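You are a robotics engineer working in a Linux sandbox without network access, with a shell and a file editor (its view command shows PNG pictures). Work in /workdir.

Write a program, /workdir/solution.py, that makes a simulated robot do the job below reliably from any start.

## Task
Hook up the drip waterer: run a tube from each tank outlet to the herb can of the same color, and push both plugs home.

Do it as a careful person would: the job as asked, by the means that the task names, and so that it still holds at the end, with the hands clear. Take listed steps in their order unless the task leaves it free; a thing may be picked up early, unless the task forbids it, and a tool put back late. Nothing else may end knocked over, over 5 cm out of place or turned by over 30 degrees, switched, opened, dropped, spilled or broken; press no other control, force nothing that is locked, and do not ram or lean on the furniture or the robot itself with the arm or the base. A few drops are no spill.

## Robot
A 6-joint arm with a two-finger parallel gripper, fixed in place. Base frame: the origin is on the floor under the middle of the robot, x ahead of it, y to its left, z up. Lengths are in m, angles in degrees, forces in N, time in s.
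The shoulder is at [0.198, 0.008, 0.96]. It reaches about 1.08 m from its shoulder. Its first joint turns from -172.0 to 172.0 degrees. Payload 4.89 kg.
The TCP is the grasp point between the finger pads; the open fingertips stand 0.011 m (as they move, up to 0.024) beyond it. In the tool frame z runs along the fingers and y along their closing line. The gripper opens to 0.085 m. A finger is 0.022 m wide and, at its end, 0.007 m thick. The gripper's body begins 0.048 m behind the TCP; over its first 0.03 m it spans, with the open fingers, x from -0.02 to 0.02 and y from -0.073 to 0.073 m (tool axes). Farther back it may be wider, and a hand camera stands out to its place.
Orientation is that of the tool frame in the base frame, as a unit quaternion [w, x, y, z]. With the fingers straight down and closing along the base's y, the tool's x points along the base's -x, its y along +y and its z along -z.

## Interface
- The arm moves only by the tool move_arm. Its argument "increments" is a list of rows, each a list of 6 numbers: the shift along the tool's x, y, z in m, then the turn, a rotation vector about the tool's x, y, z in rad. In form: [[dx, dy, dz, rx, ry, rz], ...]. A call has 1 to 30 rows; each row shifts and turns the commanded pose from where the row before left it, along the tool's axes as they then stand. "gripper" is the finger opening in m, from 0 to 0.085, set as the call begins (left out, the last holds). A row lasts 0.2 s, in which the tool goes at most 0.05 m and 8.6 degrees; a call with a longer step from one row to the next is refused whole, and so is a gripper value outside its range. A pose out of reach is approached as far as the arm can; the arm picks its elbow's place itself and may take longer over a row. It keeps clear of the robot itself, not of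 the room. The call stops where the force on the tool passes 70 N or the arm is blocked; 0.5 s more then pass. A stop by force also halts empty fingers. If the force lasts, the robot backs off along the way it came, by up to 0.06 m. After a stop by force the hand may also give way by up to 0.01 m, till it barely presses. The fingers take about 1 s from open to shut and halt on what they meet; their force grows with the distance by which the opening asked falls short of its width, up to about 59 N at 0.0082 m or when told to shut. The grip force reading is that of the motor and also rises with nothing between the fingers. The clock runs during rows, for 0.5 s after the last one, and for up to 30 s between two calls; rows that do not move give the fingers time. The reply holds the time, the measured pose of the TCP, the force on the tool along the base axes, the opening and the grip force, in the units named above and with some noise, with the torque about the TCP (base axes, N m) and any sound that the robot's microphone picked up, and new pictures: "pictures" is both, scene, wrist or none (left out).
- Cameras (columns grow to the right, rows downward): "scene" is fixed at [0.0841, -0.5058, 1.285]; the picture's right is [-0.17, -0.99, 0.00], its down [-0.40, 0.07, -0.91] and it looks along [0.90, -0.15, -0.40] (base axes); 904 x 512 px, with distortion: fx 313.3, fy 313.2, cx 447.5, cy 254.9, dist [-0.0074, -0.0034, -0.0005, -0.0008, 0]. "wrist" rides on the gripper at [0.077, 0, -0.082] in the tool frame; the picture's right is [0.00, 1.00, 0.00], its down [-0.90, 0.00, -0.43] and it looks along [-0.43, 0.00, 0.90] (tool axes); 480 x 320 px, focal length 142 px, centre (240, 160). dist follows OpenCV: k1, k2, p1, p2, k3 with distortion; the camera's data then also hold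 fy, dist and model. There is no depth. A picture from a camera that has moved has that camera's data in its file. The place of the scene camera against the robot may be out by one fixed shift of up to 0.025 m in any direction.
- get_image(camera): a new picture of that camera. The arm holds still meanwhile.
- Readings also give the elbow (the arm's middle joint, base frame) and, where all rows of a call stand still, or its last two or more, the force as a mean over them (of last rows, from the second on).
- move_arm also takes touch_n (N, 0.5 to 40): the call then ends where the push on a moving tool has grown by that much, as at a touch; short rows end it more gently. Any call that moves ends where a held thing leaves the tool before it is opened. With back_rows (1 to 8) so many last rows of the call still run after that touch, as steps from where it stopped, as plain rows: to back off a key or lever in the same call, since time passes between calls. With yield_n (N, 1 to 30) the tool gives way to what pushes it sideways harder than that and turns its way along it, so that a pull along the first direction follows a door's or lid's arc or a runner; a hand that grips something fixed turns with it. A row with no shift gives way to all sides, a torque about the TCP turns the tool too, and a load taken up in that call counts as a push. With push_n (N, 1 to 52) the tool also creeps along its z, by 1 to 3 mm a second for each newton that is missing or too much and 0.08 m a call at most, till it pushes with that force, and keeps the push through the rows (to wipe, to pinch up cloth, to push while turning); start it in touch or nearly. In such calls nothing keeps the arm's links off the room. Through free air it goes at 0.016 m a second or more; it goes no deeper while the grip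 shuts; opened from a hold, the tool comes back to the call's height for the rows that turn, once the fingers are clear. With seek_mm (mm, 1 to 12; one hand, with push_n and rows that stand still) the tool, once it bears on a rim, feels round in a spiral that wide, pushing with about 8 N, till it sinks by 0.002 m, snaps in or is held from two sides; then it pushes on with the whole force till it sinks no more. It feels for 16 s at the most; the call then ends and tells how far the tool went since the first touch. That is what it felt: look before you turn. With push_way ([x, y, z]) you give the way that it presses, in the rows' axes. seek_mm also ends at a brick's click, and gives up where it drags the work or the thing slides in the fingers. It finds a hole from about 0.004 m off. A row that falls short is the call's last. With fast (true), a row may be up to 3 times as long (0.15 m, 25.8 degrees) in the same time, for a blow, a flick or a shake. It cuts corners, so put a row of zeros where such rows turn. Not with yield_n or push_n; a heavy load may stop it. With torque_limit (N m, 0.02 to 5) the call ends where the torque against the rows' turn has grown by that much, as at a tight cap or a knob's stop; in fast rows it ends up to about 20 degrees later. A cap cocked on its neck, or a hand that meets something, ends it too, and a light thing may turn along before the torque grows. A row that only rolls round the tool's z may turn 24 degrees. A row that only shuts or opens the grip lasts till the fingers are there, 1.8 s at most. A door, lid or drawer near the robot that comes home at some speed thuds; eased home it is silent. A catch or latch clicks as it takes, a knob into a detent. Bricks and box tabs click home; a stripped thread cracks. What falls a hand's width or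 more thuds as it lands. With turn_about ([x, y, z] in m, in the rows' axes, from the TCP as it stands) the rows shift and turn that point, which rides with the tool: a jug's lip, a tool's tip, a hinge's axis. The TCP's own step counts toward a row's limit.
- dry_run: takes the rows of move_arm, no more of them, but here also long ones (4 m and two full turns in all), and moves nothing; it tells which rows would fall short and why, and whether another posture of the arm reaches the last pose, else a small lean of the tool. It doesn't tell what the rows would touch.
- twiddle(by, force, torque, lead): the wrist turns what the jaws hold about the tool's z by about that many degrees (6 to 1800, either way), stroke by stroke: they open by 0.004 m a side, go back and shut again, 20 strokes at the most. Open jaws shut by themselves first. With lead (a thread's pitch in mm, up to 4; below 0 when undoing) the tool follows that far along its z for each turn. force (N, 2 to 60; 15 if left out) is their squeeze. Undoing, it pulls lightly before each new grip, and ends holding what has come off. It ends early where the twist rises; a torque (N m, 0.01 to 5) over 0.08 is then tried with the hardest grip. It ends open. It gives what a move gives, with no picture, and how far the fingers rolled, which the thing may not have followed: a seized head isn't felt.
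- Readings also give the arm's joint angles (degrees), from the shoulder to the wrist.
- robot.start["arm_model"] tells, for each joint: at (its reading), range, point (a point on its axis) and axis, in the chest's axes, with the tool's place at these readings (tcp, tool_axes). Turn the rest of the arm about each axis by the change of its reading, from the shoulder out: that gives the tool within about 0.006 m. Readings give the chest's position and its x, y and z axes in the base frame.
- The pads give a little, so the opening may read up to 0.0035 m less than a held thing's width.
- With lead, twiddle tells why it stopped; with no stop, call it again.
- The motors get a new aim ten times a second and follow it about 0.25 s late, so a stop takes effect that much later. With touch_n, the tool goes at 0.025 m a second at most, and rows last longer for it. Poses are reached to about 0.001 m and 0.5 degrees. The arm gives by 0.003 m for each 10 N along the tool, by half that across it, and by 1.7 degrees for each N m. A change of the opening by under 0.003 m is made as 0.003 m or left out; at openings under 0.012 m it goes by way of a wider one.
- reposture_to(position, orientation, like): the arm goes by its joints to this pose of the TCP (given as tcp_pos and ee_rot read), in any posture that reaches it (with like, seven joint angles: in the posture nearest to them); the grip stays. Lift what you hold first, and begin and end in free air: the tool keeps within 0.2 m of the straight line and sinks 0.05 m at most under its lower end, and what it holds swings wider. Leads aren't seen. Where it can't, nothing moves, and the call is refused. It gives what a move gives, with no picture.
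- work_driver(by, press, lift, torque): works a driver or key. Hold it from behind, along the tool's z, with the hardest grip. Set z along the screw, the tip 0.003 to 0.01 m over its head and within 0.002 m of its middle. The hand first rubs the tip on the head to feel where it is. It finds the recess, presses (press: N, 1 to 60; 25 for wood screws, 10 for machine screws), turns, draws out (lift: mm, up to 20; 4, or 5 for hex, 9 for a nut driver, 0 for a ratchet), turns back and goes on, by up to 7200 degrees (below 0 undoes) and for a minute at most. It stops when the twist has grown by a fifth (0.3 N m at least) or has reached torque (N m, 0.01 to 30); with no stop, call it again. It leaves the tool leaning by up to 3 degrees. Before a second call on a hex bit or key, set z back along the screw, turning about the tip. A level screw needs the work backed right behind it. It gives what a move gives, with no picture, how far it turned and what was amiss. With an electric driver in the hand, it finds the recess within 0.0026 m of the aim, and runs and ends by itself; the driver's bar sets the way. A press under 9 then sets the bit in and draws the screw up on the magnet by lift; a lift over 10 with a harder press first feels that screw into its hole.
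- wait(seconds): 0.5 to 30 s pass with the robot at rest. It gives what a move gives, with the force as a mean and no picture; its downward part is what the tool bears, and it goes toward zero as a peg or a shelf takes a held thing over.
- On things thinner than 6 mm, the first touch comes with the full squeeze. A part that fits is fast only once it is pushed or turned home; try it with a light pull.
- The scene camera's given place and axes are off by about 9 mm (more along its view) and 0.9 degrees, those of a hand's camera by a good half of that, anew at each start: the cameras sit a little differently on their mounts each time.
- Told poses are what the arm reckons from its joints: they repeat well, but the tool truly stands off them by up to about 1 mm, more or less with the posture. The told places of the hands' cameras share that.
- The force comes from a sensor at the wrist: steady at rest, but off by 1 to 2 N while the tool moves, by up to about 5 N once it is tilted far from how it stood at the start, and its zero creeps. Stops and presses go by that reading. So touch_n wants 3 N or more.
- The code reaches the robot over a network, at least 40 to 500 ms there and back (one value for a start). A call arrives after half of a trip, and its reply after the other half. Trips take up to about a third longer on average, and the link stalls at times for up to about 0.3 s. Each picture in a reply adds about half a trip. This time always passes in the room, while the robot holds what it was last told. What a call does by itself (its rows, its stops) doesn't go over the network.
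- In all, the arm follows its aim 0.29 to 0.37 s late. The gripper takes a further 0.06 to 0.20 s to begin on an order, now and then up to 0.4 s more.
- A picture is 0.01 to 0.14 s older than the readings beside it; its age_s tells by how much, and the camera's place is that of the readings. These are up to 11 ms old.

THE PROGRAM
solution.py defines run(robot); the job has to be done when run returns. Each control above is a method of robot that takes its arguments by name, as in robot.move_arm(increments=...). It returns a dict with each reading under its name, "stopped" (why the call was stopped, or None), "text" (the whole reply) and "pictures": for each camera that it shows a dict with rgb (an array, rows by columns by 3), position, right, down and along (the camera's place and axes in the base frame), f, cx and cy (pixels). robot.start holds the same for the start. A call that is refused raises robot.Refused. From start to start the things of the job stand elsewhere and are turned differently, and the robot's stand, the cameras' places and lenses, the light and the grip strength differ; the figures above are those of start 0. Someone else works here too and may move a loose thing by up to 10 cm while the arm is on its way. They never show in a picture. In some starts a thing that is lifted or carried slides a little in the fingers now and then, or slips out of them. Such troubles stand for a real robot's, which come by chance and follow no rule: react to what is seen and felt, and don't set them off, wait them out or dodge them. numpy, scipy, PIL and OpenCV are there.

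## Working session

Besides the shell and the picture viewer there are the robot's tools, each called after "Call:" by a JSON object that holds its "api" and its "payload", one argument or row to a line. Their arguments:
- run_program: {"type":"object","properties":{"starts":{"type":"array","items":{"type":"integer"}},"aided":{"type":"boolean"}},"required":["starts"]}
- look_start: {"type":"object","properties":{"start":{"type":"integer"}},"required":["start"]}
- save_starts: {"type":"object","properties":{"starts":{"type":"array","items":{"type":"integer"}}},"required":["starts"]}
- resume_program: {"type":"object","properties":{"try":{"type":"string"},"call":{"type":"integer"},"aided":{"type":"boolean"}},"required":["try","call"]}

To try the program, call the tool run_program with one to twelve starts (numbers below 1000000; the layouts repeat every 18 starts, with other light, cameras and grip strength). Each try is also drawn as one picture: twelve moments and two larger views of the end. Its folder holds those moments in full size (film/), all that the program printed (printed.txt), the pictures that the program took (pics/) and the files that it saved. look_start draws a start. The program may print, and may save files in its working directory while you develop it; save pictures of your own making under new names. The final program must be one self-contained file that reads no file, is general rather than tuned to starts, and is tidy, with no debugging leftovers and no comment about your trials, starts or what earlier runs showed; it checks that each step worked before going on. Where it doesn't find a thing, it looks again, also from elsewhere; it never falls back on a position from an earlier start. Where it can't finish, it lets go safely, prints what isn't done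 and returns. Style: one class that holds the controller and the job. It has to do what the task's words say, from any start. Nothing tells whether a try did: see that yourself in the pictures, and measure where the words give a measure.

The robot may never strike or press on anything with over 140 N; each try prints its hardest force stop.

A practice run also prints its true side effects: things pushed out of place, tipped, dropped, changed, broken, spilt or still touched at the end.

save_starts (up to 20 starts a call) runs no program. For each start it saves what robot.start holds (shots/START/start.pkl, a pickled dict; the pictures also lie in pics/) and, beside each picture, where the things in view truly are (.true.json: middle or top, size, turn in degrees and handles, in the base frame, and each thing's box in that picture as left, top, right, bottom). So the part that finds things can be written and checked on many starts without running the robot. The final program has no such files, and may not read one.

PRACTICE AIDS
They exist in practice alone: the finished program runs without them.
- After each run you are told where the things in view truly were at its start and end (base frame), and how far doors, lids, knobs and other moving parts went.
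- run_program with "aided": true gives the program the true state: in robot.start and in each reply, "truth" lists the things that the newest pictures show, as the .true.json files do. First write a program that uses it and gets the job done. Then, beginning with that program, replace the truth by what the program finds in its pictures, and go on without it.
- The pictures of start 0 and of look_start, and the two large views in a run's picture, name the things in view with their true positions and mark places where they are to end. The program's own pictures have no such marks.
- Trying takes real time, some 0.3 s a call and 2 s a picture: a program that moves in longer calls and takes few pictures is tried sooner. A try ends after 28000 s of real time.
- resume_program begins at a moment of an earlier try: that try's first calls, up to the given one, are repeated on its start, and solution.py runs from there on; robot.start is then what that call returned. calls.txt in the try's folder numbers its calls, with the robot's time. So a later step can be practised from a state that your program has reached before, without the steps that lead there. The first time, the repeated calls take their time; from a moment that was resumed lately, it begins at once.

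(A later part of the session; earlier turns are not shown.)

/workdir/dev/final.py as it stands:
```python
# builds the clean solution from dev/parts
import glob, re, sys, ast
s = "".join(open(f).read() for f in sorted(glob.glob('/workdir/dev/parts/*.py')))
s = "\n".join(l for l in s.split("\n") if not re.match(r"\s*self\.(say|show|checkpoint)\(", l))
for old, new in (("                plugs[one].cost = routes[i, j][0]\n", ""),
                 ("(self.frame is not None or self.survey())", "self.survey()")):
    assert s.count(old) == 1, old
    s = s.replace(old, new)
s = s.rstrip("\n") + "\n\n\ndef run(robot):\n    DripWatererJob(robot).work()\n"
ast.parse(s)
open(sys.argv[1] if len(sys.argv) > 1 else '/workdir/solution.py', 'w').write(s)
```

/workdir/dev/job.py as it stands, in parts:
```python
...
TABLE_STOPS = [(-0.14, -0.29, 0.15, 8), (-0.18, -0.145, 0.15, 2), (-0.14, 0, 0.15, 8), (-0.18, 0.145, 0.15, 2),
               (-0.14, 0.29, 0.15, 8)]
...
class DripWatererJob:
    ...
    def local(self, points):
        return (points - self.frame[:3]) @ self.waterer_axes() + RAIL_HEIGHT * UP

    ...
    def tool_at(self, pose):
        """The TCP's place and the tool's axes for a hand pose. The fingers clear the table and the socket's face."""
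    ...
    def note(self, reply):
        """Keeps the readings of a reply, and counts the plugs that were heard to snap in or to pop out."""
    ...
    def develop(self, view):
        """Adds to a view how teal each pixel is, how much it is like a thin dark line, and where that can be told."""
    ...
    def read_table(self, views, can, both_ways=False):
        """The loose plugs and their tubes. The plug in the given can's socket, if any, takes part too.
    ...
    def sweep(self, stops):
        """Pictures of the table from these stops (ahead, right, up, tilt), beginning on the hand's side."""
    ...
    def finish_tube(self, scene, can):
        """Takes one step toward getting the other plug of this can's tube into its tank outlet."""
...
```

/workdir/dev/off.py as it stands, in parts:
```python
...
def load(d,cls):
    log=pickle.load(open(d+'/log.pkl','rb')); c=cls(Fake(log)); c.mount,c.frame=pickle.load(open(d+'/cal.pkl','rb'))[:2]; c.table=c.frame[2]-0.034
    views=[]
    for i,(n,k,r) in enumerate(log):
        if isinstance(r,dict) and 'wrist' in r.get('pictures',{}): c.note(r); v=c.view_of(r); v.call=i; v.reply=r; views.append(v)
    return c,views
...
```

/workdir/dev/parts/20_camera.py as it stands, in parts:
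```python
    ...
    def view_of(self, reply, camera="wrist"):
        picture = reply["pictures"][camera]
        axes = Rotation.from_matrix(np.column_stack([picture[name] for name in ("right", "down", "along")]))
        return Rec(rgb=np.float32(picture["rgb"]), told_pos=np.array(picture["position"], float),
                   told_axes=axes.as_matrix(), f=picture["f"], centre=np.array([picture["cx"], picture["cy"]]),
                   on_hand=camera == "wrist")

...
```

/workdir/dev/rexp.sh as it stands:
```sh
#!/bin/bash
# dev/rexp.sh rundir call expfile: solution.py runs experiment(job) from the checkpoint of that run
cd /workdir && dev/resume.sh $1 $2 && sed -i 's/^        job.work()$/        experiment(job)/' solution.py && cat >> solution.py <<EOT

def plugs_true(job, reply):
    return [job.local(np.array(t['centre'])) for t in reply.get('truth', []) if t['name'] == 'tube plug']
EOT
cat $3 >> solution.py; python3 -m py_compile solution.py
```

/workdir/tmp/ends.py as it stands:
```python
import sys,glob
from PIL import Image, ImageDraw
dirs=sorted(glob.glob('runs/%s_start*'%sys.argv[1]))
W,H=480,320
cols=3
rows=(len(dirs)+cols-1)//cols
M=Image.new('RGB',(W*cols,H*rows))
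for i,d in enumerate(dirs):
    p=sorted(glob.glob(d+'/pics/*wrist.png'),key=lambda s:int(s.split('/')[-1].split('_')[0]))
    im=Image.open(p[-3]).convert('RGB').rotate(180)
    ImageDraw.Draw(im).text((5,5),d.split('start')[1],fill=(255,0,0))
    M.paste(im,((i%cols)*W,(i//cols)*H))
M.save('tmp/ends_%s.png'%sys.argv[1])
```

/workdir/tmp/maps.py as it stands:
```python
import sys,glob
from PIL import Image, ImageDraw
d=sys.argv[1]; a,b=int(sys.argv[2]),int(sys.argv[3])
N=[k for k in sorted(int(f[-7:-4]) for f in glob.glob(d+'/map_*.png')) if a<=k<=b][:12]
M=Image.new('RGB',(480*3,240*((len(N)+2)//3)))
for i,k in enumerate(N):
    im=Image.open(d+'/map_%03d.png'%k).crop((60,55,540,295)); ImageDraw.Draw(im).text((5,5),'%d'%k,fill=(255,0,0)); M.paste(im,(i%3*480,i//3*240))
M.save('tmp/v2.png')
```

Call:
{"api": "resume_program", "payload": {
  "try": "062_start1056",
  "call": 113
}}

```text
start 1056: the program ran to its end; ended at 651 s after 93 calls; force stops 0; side effects: none; picture: runs/063_start1056/film.png
truly, at the start (base frame, m): drip tube middle [0.284, 0.442, 0.744]; tube plug middle [0.37, 0.511, 0.747], turned -61.0 degrees; tube plug middle [0.393, 0.451, 0.748], turned -75.0 degrees; drip tube middle [0.381, 0.458, 0.743]; tube plug middle [0.452, 0.534, 0.747], turned -58.0 degrees; tube plug middle [0.486, 0.499, 0.747], turned -59.0 degrees; drip tube middle [0.484, 0.353, 0.746]; tube plug middle [0.526, 0.451, 0.747], turned 160.0 degrees; tube plug middle [0.545, 0.433, 0.749], turned 135.0 degrees; drip tube middle [0.51, 0.353, 0.749]; tube plug middle [0.595, 0.406, 0.748], turned 131.0 degrees; tube plug middle [0.614, 0.375, 0.747], turned 95.0 degrees; drip tube middle [0.61, 0.187, 0.743]; tube plug middle [0.657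, 0.282, 0.747], turned -37.0 degrees; tube plug middle [0.689, 0.261, 0.747], turned -38.0 degrees; drip tube middle [0.594, 0.122, 0.745]
truly, at the end (base frame, m): drip tube middle [0.284, 0.442, 0.744]; tube plug middle [0.37, 0.511, 0.747], turned -61.0 degrees; tube plug middle [0.393, 0.451, 0.748], turned -75.0 degrees; drip tube middle [0.381, 0.458, 0.743]; tube plug middle [0.452, 0.534, 0.747], turned -58.0 degrees; tube plug middle [0.486, 0.499, 0.747], turned -59.0 degrees; drip tube middle [0.448, 0.318, 0.746]; tube plug middle [0.545, 0.362, 0.748], turned 131.0 degrees; tube plug middle [0.521, 0.398, 0.748], turned 120.0 degrees; drip tube middle [0.659, 0.209, 0.756]; tube plug middle [0.632, 0.315, 0.748], turned -168.0 degrees; tube plug middle [0.744, 0.274, 0.774], turned 135.0 degrees; drip tube middle [0.612, 0.187, 0.743]; tube plug middle [0.659, 0.284, 0.748], turned -33.0 degrees; tube plug middle [0.689, 0.261, 0.748], turned -37.0 degrees; drip tube middle [0.781, -0.025, 0.743]
Stopped: too many calls
Not done: cans [1, 2, 3, 4, 5, 6], counted from the left, are not hooked up.
```

```bash
cd /workdir; grep -v "push\|seek\| gap\| before\|pick" runs/063_start1056/out.txt | cut -c1-170 | head -16; python3 tmp/maps.py runs/063_start1056 0 100
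```

```text
[9] look 11 costs [13. 17. 21. 36. 21.] doubt [0. 0. 0. 0. 0.] top [0.007 0.007 0.007 0.011 0.006] under [((0.09), (0.14)), ((0.09), (0.14)), ((0.09), (0.11)), ((-0.06), 
[20] end for end? [-0.091 -0.065] 7 7
[20] look 11 costs [13. 14. 19. 33. 17.] doubt [0. 0. 0. 0. 0.] top [0.007 0.007 0.006 0.011 0.007] under [((-0.26), (-0.31)), ((-0.06), (-0.01)), ((0.09), (0.14)), ((0.0
[28] look 11 costs [13. 15. 21. 26. 22.] doubt [0. 0. 0. 0. 0.] top [0.007 0.006 0.007 0.01  0.006] under [((0.09), (0.14)), ((0.09), (0.14)), ((0.09), (0.11)), ((-0.07),
[39] end for end? [-0.091 -0.065] 7 7
[39] look 11 costs [14. 13. 20. 22. 17.] doubt [0. 0. 0. 0. 0.] top [0.008 0.006 0.006 0.01  0.007] under [((-0.26), (-0.31)), ((-0.07), (-0.01)), ((0.09), (0.14)), ((0.0
[39] FINISH 5 None None under 0
[39]  risk 4.5
[39] drag  [-0.091 -0.065] -49.3893 [-0.163  0.064  0.041 -0.507] 1.233
[39] hold [-0.158  0.026  0.013 -0.973  0.     0.   ] 0.118 3.685 0.018
[47] STOPPED [-0.164  0.064  0.011 -0.507  0.     0.   ] [ 0.  -0.1  2.4] stopped in row 5: the force on the tool changed by as much a
[58] look 11 costs [61. 13. 15. 19. 33. 23.] doubt [0.2 0.  0.  0.  0.  0. ] top [0.04  0.007 0.007 0.006 0.009 0.006] under [((0.09), (-0.05)), ((0.09), (0.09)), ((0.09)
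[58] FINISH 5 [-0.105 -0.02 ] 0.2166 under 1
[58] LIFT [-0.046 -0.125] 0.158 0.9617 to [-0.118 -0.12   0.26   0.    -0.785  0.   ] -2.1641
[58] hold [-0.142 -0.006  0.007 -1.13   0.     0.   ] 0.158 0.9617 0.018
[79] look 11 costs [41. 14. 25. 18. 16. 24.] doubt [0. 0. 0. 0. 0. 0.] top [0.037 0.007 0.011 0.007 0.006 0.006] under [((0.11), (0.14)), ((0.09), (0.11)), ((0.09), (0.11
```

View /workdir/tmp/v2.png

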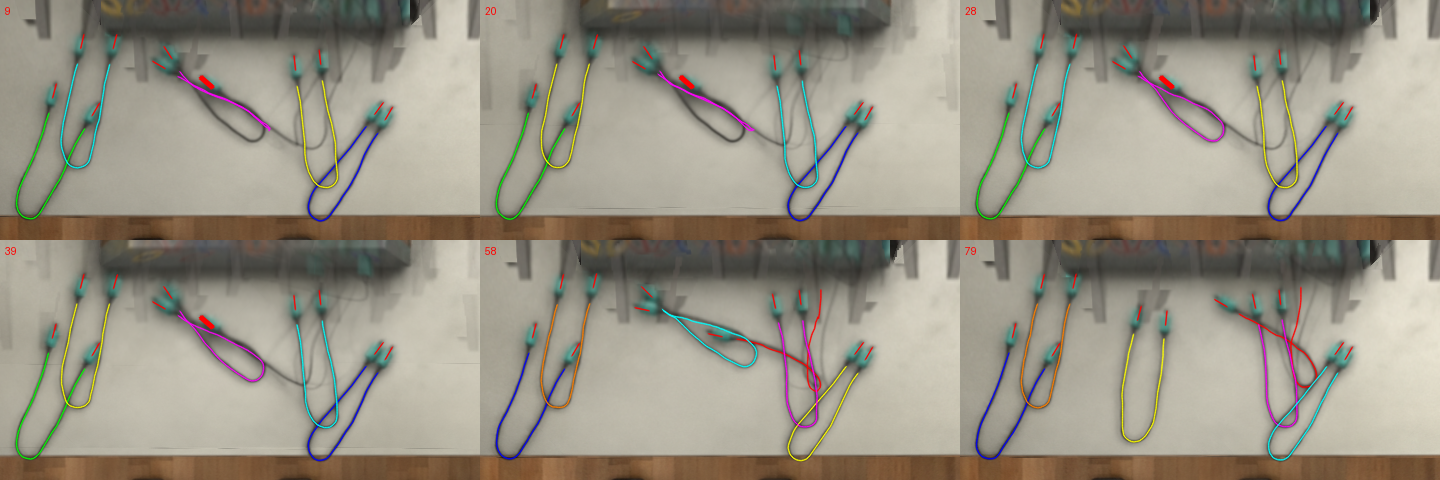

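```bash
cd /workdir && cat > tmp/x1056.py <<'EOF'

def experiment(job):
    log = pickle.load(open('/workdir/runs/062_start1056/log.pkl', 'rb'))
    views = []
    for n, k, r in log[114:123]:
        job.note(r)
        if r.get('pictures'): views.append(job.develop(job.view_of(r)))
    job.note(job.robot.start)
    def miss(p):
        pos, axes = job.tool_at(p)
        return np.r_[pos - job.pos, 0.1 * (axes - job.axes).ravel()]
    job.pose = least_squares(miss, np.r_[job.local(job.pos), 0, 0.1, 0]).x
    job.finish_tube(job.read_table(views, 5), 5)
    job.puzzled = True
    job.read_table(job.sweep(TABLE_STOPS), 5)
EOF
dev/rexp.sh runs/062_start1056 113 tmp/x1056.py; grep -n "def view_after" -A14 dev/parts/20_camera.py; grep -n "def view_of" -A12 dev/parts/20_camera.py
```

```text
18:    def view_after(self, reply):
19-        if "wrist" not in reply.get("pictures", {}):
20-            reply = self.robot.get_image(camera="wrist")
21-        return self.view_of(reply)
22-
23-    def camera(self, view, mount=None):
24-        """The camera's place and axes; those of the hand's camera are corrected for how it sits on its mount."""
25-        if not view.on_hand:
26-            return view.told_pos, view.told_axes
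27-        mount = self.mount if mount is None else mount
28-        return view.told_pos + view.told_axes @ mount[:3], view.told_axes @ Rotation.from_rotvec(mount[3:6]).as_matrix()
29-
30-    def project(self, view, points, mount=None):
31-        pos, axes = self.camera(view, mount)
32-        local = (points - pos) @ axes
3:    def view_of(self, reply, camera="wrist"):
4-        picture = reply["pictures"][camera]
5-        axes = Rotation.from_matrix(np.column_stack([picture[name] for name in ("right", "down", "along")]))
6-        return Rec(rgb=np.float32(picture["rgb"]), told_pos=np.array(picture["position"], float),
7-                   told_axes=axes.as_matrix(), f=picture["f"], centre=np.array([picture["cx"], picture["cy"]]),
8-                   on_hand=camera == "wrist")
9-
10-    def look_from(self, pos, axes):
11-        """The view from this tool pose. Where the robot is in its own way, the arm swings round first."""
12-        reply = self.move(pos, axes, rest=2, pictures="wrist")
13-        if self.fell_short:
14-            self.swing_toward(pos, axes)
15-            reply = self.move(pos, axes, rest=2, pictures="wrist")
```

Call:
{"api": "resume_program", "payload": {
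  "try": "062_start1056",
  "call": 122
}}

```text
start 1056: the program ran to its end; ended at 444 s after 21 calls; force stops 0; side effects: none; picture: runs/064_start1056/film.png
truly, at the start (base frame, m): drip tube middle [0.284, 0.442, 0.744]; tube plug middle [0.37, 0.511, 0.747], turned -61.0 degrees; tube plug middle [0.393, 0.451, 0.748], turned -75.0 degrees; drip tube middle [0.381, 0.458, 0.743]; tube plug middle [0.452, 0.534, 0.747], turned -58.0 degrees; tube plug middle [0.486, 0.499, 0.747], turned -59.0 degrees; drip tube middle [0.484, 0.353, 0.746]; tube plug middle [0.526, 0.451, 0.747], turned 160.0 degrees; tube plug middle [0.545, 0.433, 0.749], turned 135.0 degrees; drip tube middle [0.51, 0.353, 0.749]; tube plug middle [0.595, 0.406, 0.748], turned 131.0 degrees; tube plug middle [0.614, 0.375, 0.747], turned 95.0 degrees; drip tube middle [0.61, 0.187, 0.743]; tube plug middle [0.657, 0.282, 0.747], turned -37.0 degrees; tube plug middle [0.689, 0.261, 0.747], turned -38.0 degrees; drip tube middle [0.594, 0.122, 0.745]
truly, at the end (base frame, m): drip tube middle [0.284, 0.442, 0.744]; tube plug middle [0.37, 0.511, 0.747], turned -61.0 degrees; tube plug middle [0.393, 0.451, 0.748], turned -75.0 degrees; drip tube middle [0.381, 0.458, 0.743]; tube plug middle [0.452, 0.534, 0.747], turned -58.0 degrees; tube plug middle [0.486, 0.499, 0.747], turned -59.0 degrees; drip tube middle [0.55, 0.279, 0.743]; tube plug middle [0.503, 0.383, 0.748], turned 13.0 degrees; tube plug middle [0.589, 0.383, 0.748], turned -7.0 degrees; drip tube middle [0.595, 0.233, 0.782]; tube plug middle [0.509, 0.287, 0.748], turned 12.0 degrees; tube plug middle [0.744, 0.273, 0.774], turned 134.0 degrees; drip tube middle [0.61, 0.187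, 0.743]; tube plug middle [0.657, 0.282, 0.747], turned -37.0 degrees; tube plug middle [0.689, 0.261, 0.748], turned -37.0 degrees; drip tube middle [0.594, 0.122, 0.744]
```

```bash
cd /workdir; cut -c1-200 runs/064_start1056/out.txt; python3 dev/final.py && md5sum solution.py && wc -l solution.py && awk 'length>120' solution.py | wc -l && diff keep/final_v11.py solution.py; cp solution.py keep/final_v12.py; rm -rf keep/parts_v12; cp -r dev/parts keep/parts_v12
```

```text
[0] look 11 costs [62. 13. 16. 21. 38. 23.] doubt [0.9 0.  0.  0.  0.  0. ] top [0.054 0.007 0.006 0.007 0.011 0.006] under [((0.05), (-0.06)), ((0.09), (0.05)), ((0.09), (0.05)), ((0.09), (0.14)), ((
[0] FINISH 5 [-0.091 -0.065] 0.9191 under 1
[0] LIFT [-0.048 -0.126] 0.158 3.1152 to [-0.147 -0.139  0.26  -0.524 -0.785  0.   ] -1.7423
[0] hold [-0.132 -0.002  0.007 -0.866  0.     0.   ] 0.158 3.1152 0.018
[5]  gap 0.0045
[6] STOPPED [-0.131  0.     0.258 -0.866 -0.785  0.   ] [ 5.3 -1.3 -7. ] stopped in row 25: the force on the tool changed by as much 
[21] look 11 costs [13. 17. 22. 21. 23.] doubt [0. 0. 0. 0. 0.] top [0.007 0.007 0.007 0.007 0.006] under [((0.09), (0.14)), ((0.09), (0.14)), ((0.09), (0.1)), ((0.09), (0.1)), ((-0.03), (0.01)), ((-0
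4896ad37203f2384bd4d87176d10db3a  solution.py
1807 solution.py
0
1151a1152,1159
>     def carried_along(self, plug, tubes, angle):
>         """The length of those tubes that touch a plug's leg and lie in its way if it swings about its bend."""
>         leg, bend = plug.course[:round(TUBE_LENGTH / 2 / STRIDE), :2], self.bend_of(plug)
>         lines = [tube.line[:, :2] for tube in tubes if self.from_tubes(leg, [tube]) < 0.003]
>         ahead, right = (np.concatenate([[plug.at]] + lines) - bend).T
>         bearings = self.wrap(np.arctan2(right, ahead) - np.arctan2(right[0], ahead[0]))
>         return STRIDE * np.sum((bearings * angle > 0) & (np.abs(bearings) < 1.2 * abs(angle)))
> 
1164a1173
>             sweeping = max(self.carried_along(plug, tubes, angle) - 0.2, 0) * 35 * abs(angle)
1172c1181
<                 cost += effort + too_little * 150 + over_edge * 8
---
>                 cost += effort + sweeping + too_little * 150 + over_edge * 8
1605c1614,1617
<         """Lifts a tube by its bend till both legs hang clear of the tube beneath, and lays it down away from that."""
---
>         """Lifts a tube by its bend till both legs hang clear of the tube beneath, and lays it down away from that.
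> 
>         A tube that goes taut on the way is lowered where it is.
>         """
1620,1622c1632,1635
<         if not self.travel(*map(self.within_reach, up + down[:1]), step=0.012, rest=6)["stopped"]:
<             if not self.travel(*map(self.within_reach, down[1:]), step=0.012)["stopped"]:
<                 self.lower_to(self.changed(self.pose, up=0.011))
---
>         if self.travel(*map(self.within_reach, up + down[:1]), step=0.012, rest=6, touch_n=12)["stopped"]:
>             down = [self.pose, self.changed(self.pose, ahead=min(self.pose[AHEAD], AISLE), up=0.03, tilt=0)]
>         if not self.travel(*map(self.within_reach, down[1:]), step=0.012)["stopped"]:
>             self.lower_to(self.changed(self.pose, up=0.011))
```

Call:
{"api": "run_program", "payload": {
  "starts": [1067,1068,1070,1071,1072,1073,1074,1075,1076,1077,1078,1079]
}}

```text
start 1067: the program ran to its end; ended at 1372 s after 489 calls; force stops 0; side effects: none; picture: runs/065_start1067/film.png
truly, at the start (base frame, m): drip tube middle [0.434, -0.285, 0.743]; tube plug middle [0.484, -0.38, 0.747], turned -163.0 degrees; tube plug middle [0.446, -0.392, 0.747], turned -163.0 degrees; drip tube middle [0.325, -0.366, 0.743]; tube plug middle [0.411, -0.43, 0.747], turned -137.0 degrees; tube plug middle [0.381, -0.458, 0.747], turned -137.0 degrees; drip tube middle [0.27, -0.397, 0.743]; tube plug middle [0.345, -0.482, 0.747], turned -149.0 degrees; tube plug middle [0.282, -0.504, 0.747], turned -159.0 degrees; drip tube middle [0.239, -0.505, 0.743]; tube plug middle [0.323, -0.571, 0.747], turned -138.0 degrees; tube plug middle [0.293, -0.599, 0.747], turned -140.0 degrees; drip tube middle [0.121, -0.53, 0.743]; tube plug middle [0.209, -0.591, 0.747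], turned -136.0 degrees; tube plug middle [0.18, -0.619, 0.747], turned -136.0 degrees; drip tube middle [0.126, -0.633, 0.743]
truly, at the end (base frame, m): drip tube middle [0.386, -0.521, 0.841]; tube plug middle [0.445, -0.644, 0.898], turned -134.0 degrees; tube plug middle [0.465, -0.483, 0.774], turned -134.0 degrees; drip tube middle [0.297, -0.611, 0.841]; tube plug middle [0.354, -0.734, 0.897], turned -136.0 degrees; tube plug middle [0.374, -0.573, 0.774], turned -134.0 degrees; drip tube middle [0.395, -0.542, 0.826]; tube plug middle [0.49, -0.599, 0.898], turned -135.0 degrees; tube plug middle [0.329, -0.618, 0.774], turned -135.0 degrees; drip tube middle [0.219, -0.715, 0.835]; tube plug middle [0.264, -0.825, 0.898], turned -136.0 degrees; tube plug middle [0.284, -0.664, 0.774], turned -134.0 degrees; drip tube middle [0.449, -0.481, 0.846]; tube plug middle [0.419, -0.528, 0.774], turned -136.0 degrees; tube plug middle [0.535, -0.554, 0.898], turned -134.0 degrees; drip tube middle [0.274, -0.632, 0.844]
All tubes are hooked up.

start 1068: the program ran to its end; ended at 1599 s after 501 calls; force stops 0; side effects: none; picture: runs/065_start1068/film.png
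truly, at the start (base frame, m): drip tube middle [0.69, -0.241, 0.743]; tube plug middle [0.783, -0.295, 0.747], turned -131.0 degrees; tube plug middle [0.757, -0.325, 0.747], turned -131.0 degrees; drip tube middle [0.557, -0.264, 0.743]; tube plug middle [0.625, -0.347, 0.747], turned -151.0 degrees; tube plug middle [0.59, -0.366, 0.747], turned -151.0 degrees; drip tube middle [0.497, -0.344, 0.743]; tube plug middle [0.577, -0.415, 0.747], turned -142.0 degrees; tube plug middle [0.546, -0.439, 0.747], turned -142.0 degrees; drip tube middle [0.436, -0.405, 0.743]; tube plug middle [0.508, -0.484, 0.747], turned -149.0 degrees; tube plug middle [0.474, -0.505, 0.747], turned -149.0 degrees; drip tube middle [0.325, -0.416, 0.743]; tube plug middle [0.386, -0.504, 0.747], turned -156.0 degrees; tube plug middle [0.349, -0.52, 0.747], turned -156.0 degrees; drip tube middle [0.304, -0.515, 0.743]
truly, at the end (base frame, m): drip tube middle [0.564, -0.416, 0.842]; tube plug middle [0.621, -0.538, 0.898], turned -134.0 degrees; tube plug middle [0.641, -0.377, 0.774], turned -134.0 degrees; drip tube middle [0.473, -0.507, 0.84]; tube plug middle [0.531, -0.628, 0.898], turned -135.0 degrees; tube plug middle [0.551, -0.467, 0.774], turned -134.0 degrees; drip tube middle [0.568, -0.434, 0.836]; tube plug middle [0.667, -0.492, 0.898], turned -135.0 degrees; tube plug middle [0.505, -0.512, 0.774], turned -135.0 degrees; drip tube middle [0.397, -0.611, 0.835]; tube plug middle [0.441, -0.719, 0.898], turned -136.0 degrees; tube plug middle [0.46, -0.558, 0.774], turned -134.0 degrees; drip tube middle [0.622, -0.371, 0.847]; tube plug middle [0.596, -0.421, 0.774], turned -136.0 degrees; tube plug middle [0.712, -0.447, 0.898], turned -134.0 degrees; drip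 tube middle [0.45, -0.526, 0.844]
All tubes are hooked up.

start 1070: the program ran to its end; ended at 1603 s after 472 calls; force stops 0; side effects: none; picture: runs/065_start1070/film.png
truly, at the start (base frame, m): drip tube middle [0.611, 0.136, 0.743]; tube plug middle [0.718, 0.121, 0.747], turned -109.0 degrees; tube plug middle [0.705, 0.083, 0.747], turned -109.0 degrees; drip tube middle [0.528, 0.048, 0.743]; tube plug middle [0.635, 0.046, 0.747], turned -101.0 degrees; tube plug middle [0.628, 0.007, 0.747], turned -101.0 degrees; drip tube middle [0.53, -0.095, 0.743]; tube plug middle [0.628, -0.052, 0.747], turned -77.0 degrees; tube plug middle [0.638, -0.091, 0.747], turned -77.0 degrees; drip tube middle [0.592, -0.175, 0.743]; tube plug middle [0.694, -0.14, 0.747], turned -82.0 degrees; tube plug middle [0.699, -0.18, 0.747], turned -82.0 degrees; drip tube middle [0.567, -0.239, 0.743]; tube plug middle [0.674, -0.237, 0.747], turned -100.0 degrees; tube plug middle [0.667, -0.277, 0.747], turned -100.0 degrees; drip tube middle [0.666, -0.408, 0.743]
truly, at the end (base frame, m): drip tube middle [0.704, -0.043, 0.841]; tube plug middle [0.82, -0.091, 0.898], turned -91.0 degrees; tube plug middle [0.72, 0.037, 0.774], turned -89.0 degrees; drip tube middle [0.703, 0.034, 0.841]; tube plug middle [0.82, 0.037, 0.898], turned -90.0 degrees; tube plug middle [0.72, -0.027, 0.774], turned -90.0 degrees; drip tube middle [0.686, -0.194, 0.832]; tube plug middle [0.82, -0.155, 0.898], turned -90.0 degrees; tube plug middle [0.72, -0.283, 0.774], turned -90.0 degrees; drip tube middle [0.721, -0.194, 0.819]; tube plug middle [0.72, -0.091, 0.774], turned -89.0 degrees; tube plug middle [0.82, -0.219, 0.898], turned -90.0 degrees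; drip tube middle [0.691, -0.075, 0.844]; tube plug middle [0.72, -0.155, 0.774], turned -91.0 degrees; tube plug middle [0.82, -0.026, 0.898], turned -92.0 degrees; drip tube middle [0.716, -0.279, 0.836]
All tubes are hooked up.

start 1071: the program ran to its end; ended at 1577 s after 551 calls; force stops 0; side effects: none; picture: runs/065_start1071/film.png
truly, at the start (base frame, m): drip tube middle [0.032, 0.841, 0.743]; tube plug middle [0.134, 0.874, 0.747], turned -83.0 degrees; tube plug middle [0.139, 0.834, 0.747], turned -83.0 degrees; drip tube middle [0.102, 0.694, 0.743]; tube plug middle [0.186, 0.76, 0.747], turned -63.0 degrees; tube plug middle [0.205, 0.725, 0.747], turned -63.0 degrees; drip tube middle [0.148, 0.628, 0.743]; tube plug middle [0.237, 0.688, 0.747], turned -67.0 degrees; tube plug middle [0.253, 0.651, 0.747], turned -67.0 degrees; drip tube middle [0.256, 0.568, 0.743]; tube plug middle [0.325, 0.65, 0.747], turned -51.0 degrees; tube plug middle [0.351, 0.62, 0.747], turned -51.0 degrees; drip tube middle [0.311, 0.478, 0.743]; tube plug middle [0.385, 0.556, 0.747], turned -54.0 degrees; tube plug middle [0.409, 0.523, 0.747], turned -54.0 degrees; drip tube middle [0.421, 0.417, 0.743]
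truly, at the end (base frame, m): drip tube middle [0.275, 0.714, 0.836]; tube plug middle [0.396, 0.763, 0.898], turned -46.0 degrees; tube plug middle [0.236, 0.782, 0.774], turned -44.0 degrees; drip tube middle [0.223, 0.767, 0.841]; tube plug middle [0.306, 0.853, 0.898], turned -45.0 degrees; tube plug middle [0.281, 0.737, 0.774], turned -45.0 degrees; drip tube middle [0.44, 0.527, 0.84]; tube plug middle [0.532, 0.627, 0.898], turned -44.0 degrees; tube plug middle [0.507, 0.511, 0.774], turned -46.0 degrees; drip tube middle [0.375, 0.597, 0.83]; tube plug middle [0.442, 0.717, 0.898], turned -45.0 degrees; tube plug middle [0.461, 0.556, 0.774], turned -46.0 degrees; drip tube middle [0.387, 0.611, 0.836]; tube plug middle [0.326, 0.692, 0.774], turned -45.0 degrees; tube plug middle [0.487, 0.672, 0.898], turned -45.0 degrees; drip tube middle [0.293, 0.685, 0.84]
All tubes are hooked up.

start 1072: the program ran to its end; ended at 2157 s after 754 calls; force stops 0; side effects: none; picture: runs/065_start1072/film.png
truly, at the start (base frame, m): drip tube middle [0.535, 0.448, 0.743]; tube plug middle [0.636, 0.483, 0.747], turned -81.0 degrees; tube plug middle [0.642, 0.444, 0.747], turned -81.0 degrees; drip tube middle [0.528, 0.373, 0.743]; tube plug middle [0.631, 0.404, 0.747], turned -84.0 degrees; tube plug middle [0.635, 0.364, 0.747], turned -84.0 degrees; drip tube middle [0.547, 0.264, 0.744]; tube plug middle [0.638, 0.323, 0.748], turned -68.0 degrees; tube plug middle [0.654, 0.281, 0.748], turned -68.0 degrees; drip tube middle [0.588, 0.254, 0.745]; tube plug middle [0.696, 0.232, 0.747], turned -113.0 degrees; tube plug middle [0.668, 0.18, 0.747], turned -122.0 degrees; drip tube middle [0.556, 0.169, 0.743]; tube plug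 middle [0.654, 0.126, 0.747], turned -125.0 degrees; tube plug middle [0.631, 0.093, 0.747], turned -125.0 degrees; drip tube middle [0.527, -0.015, 0.743]
truly, at the end (base frame, m): drip tube middle [0.701, 0.386, 0.839]; tube plug middle [0.82, 0.387, 0.898], turned -90.0 degrees; tube plug middle [0.72, 0.323, 0.774], turned -90.0 degrees; drip tube middle [0.71, 0.297, 0.829]; tube plug middle [0.82, 0.323, 0.898], turned -90.0 degrees; tube plug middle [0.72, 0.195, 0.774], turned -90.0 degrees; drip tube middle [0.694, 0.18, 0.85]; tube plug middle [0.72, 0.259, 0.774], turned 91.0 degrees; tube plug middle [0.82, 0.131, 0.898], turned 90.0 degrees; drip tube middle [0.686, 0.298, 0.833]; tube plug middle [0.72, 0.387, 0.774], turned -89.0 degrees; tube plug middle [0.82, 0.259, 0.898], turned -92.0 degrees; drip tube middle [0.693, 0.041, 0.82]; tube plug middle [0.82, 0.003, 0.897], turned 89.0 degrees; tube plug middle [0.719, 0.131, 0.774], turned 91.0 degrees; drip tube middle [0.706, 0.147, 0.843]
All tubes are hooked up.

start 1073: the program ran to its end; ended at 1457 s after 498 calls; force stops 0; side effects: none; picture: runs/065_start1073/film.png
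truly, at the start (base frame, m): drip tube middle [0.659, 0.286, 0.743]; tube plug middle [0.743, 0.353, 0.747], turned -62.0 degrees; tube plug middle [0.762, 0.317, 0.747], turned -62.0 degrees; drip tube middle [0.583, 0.174, 0.743]; tube plug middle [0.687, 0.201, 0.747], turned -86.0 degrees; tube plug middle [0.69, 0.162, 0.747], turned -86.0 degrees; drip tube middle [0.566, 0.093, 0.743]; tube plug middle [0.672, 0.112, 0.747], turned -91.0 degrees; tube plug middle [0.671, 0.072, 0.747], turned -91.0 degrees; drip tube middle [0.597, -0.029, 0.743]; tube plug middle [0.701, 0.0, 0.747], turned -85.0 degrees; tube plug middle [0.704, -0.04, 0.747], turned -85.0 degrees; drip tube middle [0.565, -0.095, 0.743]; tube plug middle [0.671, -0.084, 0.747], turned -94.0 degrees; tube plug middle [0.668, -0.124, 0.747], turned -94.0 degrees; drip tube middle [0.574, -0.179, 0.743]
truly, at the end (base frame, m): drip tube middle [0.692, 0.105, 0.84]; tube plug middle [0.82, 0.059, 0.898], turned -91.0 degrees; tube plug middle [0.72, 0.187, 0.774], turned -89.0 degrees; drip tube middle [0.702, 0.187, 0.84]; tube plug middle [0.82, 0.187, 0.898], turned -90.0 degrees; tube plug middle [0.72, 0.123, 0.774], turned -91.0 degrees; drip tube middle [0.711, -0.022, 0.836]; tube plug middle [0.82, -0.069, 0.898], turned -91.0 degrees; tube plug middle [0.72, 0.059, 0.774], turned -89.0 degrees; drip tube middle [0.684, -0.136, 0.84]; tube plug middle [0.819, -0.133, 0.898], turned -91.0 degrees; tube plug middle [0.72, -0.197, 0.774], turned -91.0 degrees; drip tube middle [0.69, 0.076, 0.844]; tube plug middle [0.72, -0.005, 0.774], turned -91.0 degrees; tube plug middle [0.82, 0.123, 0.898], turned -90.0 degrees; drip tube middle [0.706, -0.169, 0.838]
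All tubes are hooked up.

start 1074: the program ran to its end; ended at 1678 s after 563 calls; force stops 0; side effects: none; picture: runs/065_start1074/film.png
truly, at the start (base frame, m): drip tube middle [0.284, 0.442, 0.744]; tube plug middle [0.37, 0.511, 0.747], turned -61.0 degrees; tube plug middle [0.393, 0.451, 0.748], turned -75.0 degrees; drip tube middle [0.381, 0.458, 0.743]; tube plug middle [0.452, 0.534, 0.747], turned -58.0 degrees; tube plug middle [0.486, 0.499, 0.747], turned -59.0 degrees; drip tube middle [0.485, 0.353, 0.746]; tube plug middle [0.526, 0.451, 0.747], turned 160.0 degrees; tube plug middle [0.545, 0.433, 0.749], turned 135.0 degrees; drip tube middle [0.51, 0.353, 0.749]; tube plug middle [0.595, 0.406, 0.748], turned 131.0 degrees; tube plug middle [0.614, 0.374, 0.747], turned 95.0 degrees; drip tube middle [0.61, 0.186, 0.743]; tube plug middle [0.657, 0.282, 0.747], turned -37.0 degrees; tube plug middle [0.689, 0.26, 0.747], turned -38.0 degrees; drip tube middle [0.594, 0.122, 0.745]
truly, at the end (base frame, m): drip tube middle [0.645, 0.33, 0.845]; tube plug middle [0.77, 0.39, 0.898], turned -47.0 degrees; tube plug middle [0.608, 0.408, 0.774], turned -44.0 degrees; drip tube middle [0.576, 0.428, 0.828]; tube plug middle [0.634, 0.525, 0.898], turned -45.0 degrees; tube plug middle [0.654, 0.363, 0.774], turned -45.0 degrees; drip tube middle [0.736, 0.243, 0.85]; tube plug middle [0.699, 0.318, 0.774], turned 136.0 degrees; tube plug middle [0.86, 0.299, 0.898], turned 134.0 degrees; drip tube middle [0.685, 0.323, 0.841]; tube plug middle [0.743, 0.273, 0.774], turned 134.0 degrees; drip tube middle [0.554, 0.427, 0.851]; tube plug middle [0.518, 0.5, 0.774], turned 136.0 degrees; drip tube middle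 [0.515, 0.483, 0.846]; tube plug middle [0.563, 0.454, 0.774], turned -46.0 degrees; tube plug middle [0.589, 0.57, 0.898], turned -44.0 degrees
All tubes are hooked up.

start 1075: the program ran to its end; ended at 1465 s after 535 calls; force stops 0; side effects: none; picture: runs/065_start1075/film.png
truly, at the start (base frame, m): drip tube middle [0.142, 0.361, 0.743]; tube plug middle [0.094, 0.457, 0.747], turned 16.0 degrees; tube plug middle [0.132, 0.468, 0.747], turned 16.0 degrees; drip tube middle [0.144, 0.492, 0.743]; tube plug middle [0.073, 0.576, 0.747], turned 13.0 degrees; tube plug middle [0.112, 0.585, 0.747], turned 13.0 degrees; drip tube middle [0.237, 0.578, 0.743]; tube plug middle [0.145, 0.634, 0.747], turned 48.0 degrees; tube plug middle [0.172, 0.664, 0.747], turned 48.0 degrees; drip tube middle [0.34, 0.582, 0.743]; tube plug middle [0.26, 0.654, 0.747], turned 38.0 degrees; tube plug middle [0.292, 0.678, 0.747], turned 38.0 degrees; drip tube middle [0.438, 0.68, 0.743]; tube plug middle [0.334, 0.706, 0.747], turned 66.0 degrees; tube plug middle [0.35, 0.742, 0.747], turned 66.0 degrees; drip tube middle [0.355, 0.71, 0.744]
truly, at the end (base frame, m): drip tube middle [0.078, 0.577, 0.839]; tube plug middle [-0.005, 0.659, 0.898], turned 45.0 degrees; tube plug middle [0.111, 0.634, 0.774], turned 44.0 degrees; drip tube middle [0.226, 0.734, 0.826]; tube plug middle [0.176, 0.841, 0.898], turned 44.0 degrees; tube plug middle [0.157, 0.68, 0.774], turned 46.0 degrees; drip tube middle [0.137, 0.647, 0.832]; tube plug middle [0.04, 0.705, 0.898], turned 45.0 degrees; tube plug middle [0.202, 0.725, 0.774], turned 45.0 degrees; drip tube middle [0.153, 0.628, 0.832]; tube plug middle [0.066, 0.589, 0.774], turned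 46.0 degrees; tube plug middle [0.085, 0.75, 0.898], turned 44.0 degrees; drip tube middle [0.322, 0.793, 0.841]; tube plug middle [0.222, 0.886, 0.898], turned 45.0 degrees; tube plug middle [0.337, 0.86, 0.774], turned 45.0 degrees; drip tube middle [0.261, 0.746, 0.85]
All tubes are hooked up.

start 1076: the program ran to its end; ended at 1956 s after 708 calls; force stops 0; side effects: none; picture: runs/065_start1076/film.png
truly, at the start (base frame, m): drip tube middle [0.732, -0.471, 0.743]; tube plug middle [0.787, -0.56, 0.747], turned -162.0 degrees; tube plug middle [0.751, -0.579, 0.747], turned -161.0 degrees; drip tube middle [0.667, -0.44, 0.744]; tube plug middle [0.682, -0.543, 0.747], turned 179.0 degrees; tube plug middle [0.661, -0.547, 0.747], turned -175.0 degrees; drip tube middle [0.531, -0.37, 0.745]; tube plug middle [0.577, -0.467, 0.747], turned -170.0 degrees; tube plug middle [0.526, -0.48, 0.747], turned -170.0 degrees; drip tube middle [0.5, -0.363, 0.745]; tube plug middle [0.464, -0.464, 0.748], turned 148.0 degrees; tube plug middle [0.431, -0.444, 0.747], turned 150.0 degrees; drip tube middle [0.351, -0.357, 0.743]; tube plug middle [0.386, -0.459, 0.747], turned -172.0 degrees; tube plug middle [0.346, -0.465, 0.747], turned -172.0 degrees; drip tube middle [0.154, -0.516, 0.743]
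truly, at the end (base frame, m): drip tube middle [0.641, -0.553, 0.834]; tube plug middle [0.637, -0.67, 0.898], turned 180.0 degrees; tube plug middle [0.573, -0.57, 0.774], turned 179.0 degrees; drip tube middle [0.554, -0.542, 0.842]; tube plug middle [0.509, -0.67, 0.898], turned 180.0 degrees; tube plug middle [0.637, -0.57, 0.774], turned -179.0 degrees; drip tube middle [0.544, -0.554, 0.844]; tube plug middle [0.573, -0.67, 0.898], turned 179.0 degrees; tube plug middle [0.445, -0.57, 0.774], turned 180.0 degrees; drip tube middle [0.419, -0.537, 0.829]; tube plug middle [0.509, -0.57, 0.774], turned -179.0 degrees; tube plug middle [0.381, -0.67, 0.897], turned -180.0 degrees; drip tube middle [0.296, -0.542, 0.839]; tube plug middle [0.253, -0.669, 0.898], turned 180.0 degrees; tube plug middle [0.381, -0.57, 0.774], turned -179.0 degrees; drip tube middle [0.308, -0.546, 0.849]
All tubes are hooked up.

start 1077: the program ran to its end; ended at 1628 s after 558 calls; force stops 0; side effects: none; picture: runs/065_start1077/film.png
truly, at the start (base frame, m): drip tube middle [0.48, 0.03, 0.743]; tube plug middle [0.585, 0.053, 0.747], turned -88.0 degrees; tube plug middle [0.586, 0.013, 0.747], turned -88.0 degrees; drip tube middle [0.599, -0.026, 0.743]; tube plug middle [0.695, 0.022, 0.747], turned -74.0 degrees; tube plug middle [0.706, -0.017, 0.747], turned -74.0 degrees; drip tube middle [0.542, -0.116, 0.743]; tube plug middle [0.641, -0.074, 0.747], turned -78.0 degrees; tube plug middle [0.649, -0.113, 0.747], turned -78.0 degrees; drip tube middle [0.597, -0.187, 0.743]; tube plug middle [0.701, -0.162, 0.747], turned -88.0 degrees; tube plug middle [0.703, -0.202, 0.747], turned -88.0 degrees; drip tube middle [0.573, -0.29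, 0.743]; tube plug middle [0.678, -0.267, 0.747], turned -88.0 degrees; tube plug middle [0.679, -0.306, 0.747], turned -88.0 degrees; drip tube middle [0.567, -0.384, 0.743]
truly, at the end (base frame, m): drip tube middle [0.704, -0.008, 0.834]; tube plug middle [0.82, -0.013, 0.898], turned -90.0 degrees; tube plug middle [0.72, -0.077, 0.774], turned -91.0 degrees; drip tube middle [0.704, -0.224, 0.841]; tube plug middle [0.82, -0.269, 0.898], turned -91.0 degrees; tube plug middle [0.72, -0.141, 0.774], turned -89.0 degrees; drip tube middle [0.684, -0.338, 0.836]; tube plug middle [0.82, -0.333, 0.898], turned -89.0 degrees; tube plug middle [0.72, -0.397, 0.774], turned -90.0 degrees; drip tube middle [0.709, -0.103, 0.829]; tube plug middle [0.82, -0.077, 0.898], turned -90.0 degrees; tube plug middle [0.72, -0.205, 0.774], turned -90.0 degrees; drip tube middle [0.686, -0.103, 0.831]; tube plug middle [0.72, -0.013, 0.774], turned -89.0 degrees; tube plug middle [0.82, -0.141, 0.898], turned -90.0 degrees; drip tube middle [0.707, -0.37, 0.836]
All tubes are hooked up.

start 1078: the program ran to its end; ended at 1585 s after 526 calls; force stops 0; side effects: none; picture: runs/065_start1078/film.png
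truly, at the start (base frame, m): drip tube middle [0.284, 0.628, 0.743]; tube plug middle [0.385, 0.663, 0.747], turned -82.0 degrees; tube plug middle [0.391, 0.623, 0.747], turned -82.0 degrees; drip tube middle [0.295, 0.43, 0.743]; tube plug middle [0.37, 0.507, 0.747], turned -55.0 degrees; tube plug middle [0.393, 0.474, 0.747], turned -55.0 degrees; drip tube middle [0.383, 0.433, 0.744]; tube plug middle [0.47, 0.499, 0.747], turned -68.0 degrees; tube plug middle [0.484, 0.462, 0.747], turned -68.0 degrees; drip tube middle [0.438, 0.331, 0.744]; tube plug middle [0.516, 0.4, 0.747], turned -58.0 degrees; tube plug middle [0.529, 0.388, 0.748], turned -51.0 degrees; drip tube middle [0.511, 0.339, 0.743]; tube plug middle [0.613, 0.385, 0.747], turned -75.0 degrees; tube plug middle [0.615, 0.337, 0.747], turned -76.0 degrees; drip tube middle [0.59, 0.2, 0.743]
truly, at the end (base frame, m): drip tube middle [0.486, 0.494, 0.84]; tube plug middle [0.609, 0.551, 0.898], turned -46.0 degrees; tube plug middle [0.448, 0.57, 0.774], turned -44.0 degrees; drip tube middle [0.434, 0.559, 0.837]; tube plug middle [0.518, 0.641, 0.898], turned -45.0 degrees; tube plug middle [0.492, 0.525, 0.774], turned -46.0 degrees; drip tube middle [0.591, 0.416, 0.834]; tube plug middle [0.699, 0.46, 0.898], turned -46.0 degrees; tube plug middle [0.538, 0.48, 0.774], turned -44.0 degrees; drip tube middle [0.586, 0.385, 0.83]; tube plug middle [0.654, 0.506, 0.898], turned -45.0 degrees; tube plug middle [0.674, 0.344, 0.774], turned -46.0 degrees; drip tube middle [0.652, 0.315, 0.84]; tube plug middle [0.744, 0.415, 0.898], turned -45.0 degrees; tube plug middle [0.719, 0.299, 0.774], turned -45.0 degrees; drip tube middle [0.506, 0.471, 0.843]
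All tubes are hooked up.

start 1079: the program ran to its end; ended at 1655 s after 560 calls; force stops 0; side effects: none; picture: runs/065_start1079/film.png
truly, at the start (base frame, m): drip tube middle [0.561, -0.236, 0.743]; tube plug middle [0.667, -0.251, 0.747], turned -109.0 degrees; tube plug middle [0.654, -0.289, 0.747], turned -109.0 degrees; drip tube middle [0.472, -0.281, 0.743]; tube plug middle [0.548, -0.357, 0.747], turned -146.0 degrees; tube plug middle [0.515, -0.38, 0.747], turned -146.0 degrees; drip tube middle [0.358, -0.31, 0.744]; tube plug middle [0.436, -0.381, 0.747], turned -142.0 degrees; tube plug middle [0.414, -0.401, 0.747], turned -140.0 degrees; drip tube middle [0.382, -0.377, 0.744]; tube plug middle [0.471, -0.438, 0.747], turned -134.0 degrees; tube plug middle [0.456, -0.448, 0.747], turned -123.0 degrees; drip tube middle [0.342, -0.426, 0.745]; tube plug middle [0.395, -0.521, 0.747], turned -159.0 degrees; tube plug middle [0.36, -0.528, 0.747], turned -158.0 degrees; drip tube middle [0.167, -0.714, 0.743]
truly, at the end (base frame, m): drip tube middle [0.403, -0.507, 0.84]; tube plug middle [0.461, -0.628, 0.898], turned -137.0 degrees; tube plug middle [0.48, -0.467, 0.774], turned -134.0 degrees; drip tube middle [0.496, -0.433, 0.835]; tube plug middle [0.596, -0.492, 0.898], turned -135.0 degrees; tube plug middle [0.435, -0.512, 0.774], turned -135.0 degrees; drip tube middle [0.311, -0.598, 0.84]; tube plug middle [0.369, -0.718, 0.898], turned -133.0 degrees; tube plug middle [0.39, -0.558, 0.774], turned -134.0 degrees; drip tube middle [0.484, -0.421, 0.83]; tube plug middle [0.551, -0.538, 0.898], turned 45.0 degrees; tube plug middle [0.57, -0.376, 0.774], turned 45.0 degrees; drip tube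 middle [0.554, -0.375, 0.846]; tube plug middle [0.526, -0.422, 0.774], turned -135.0 degrees; tube plug middle [0.641, -0.447, 0.898], turned -134.0 degrees; drip tube middle [0.318, -0.601, 0.845]
All tubes are hooked up.
```

```bash
cd /workdir && python3 tmp/ends.py 065 && md5sum solution.py runs/065_start1079/solution.py
```

```text
4896ad37203f2384bd4d87176d10db3a  solution.py
4896ad37203f2384bd4d87176d10db3a  runs/065_start1079/solution.py
```

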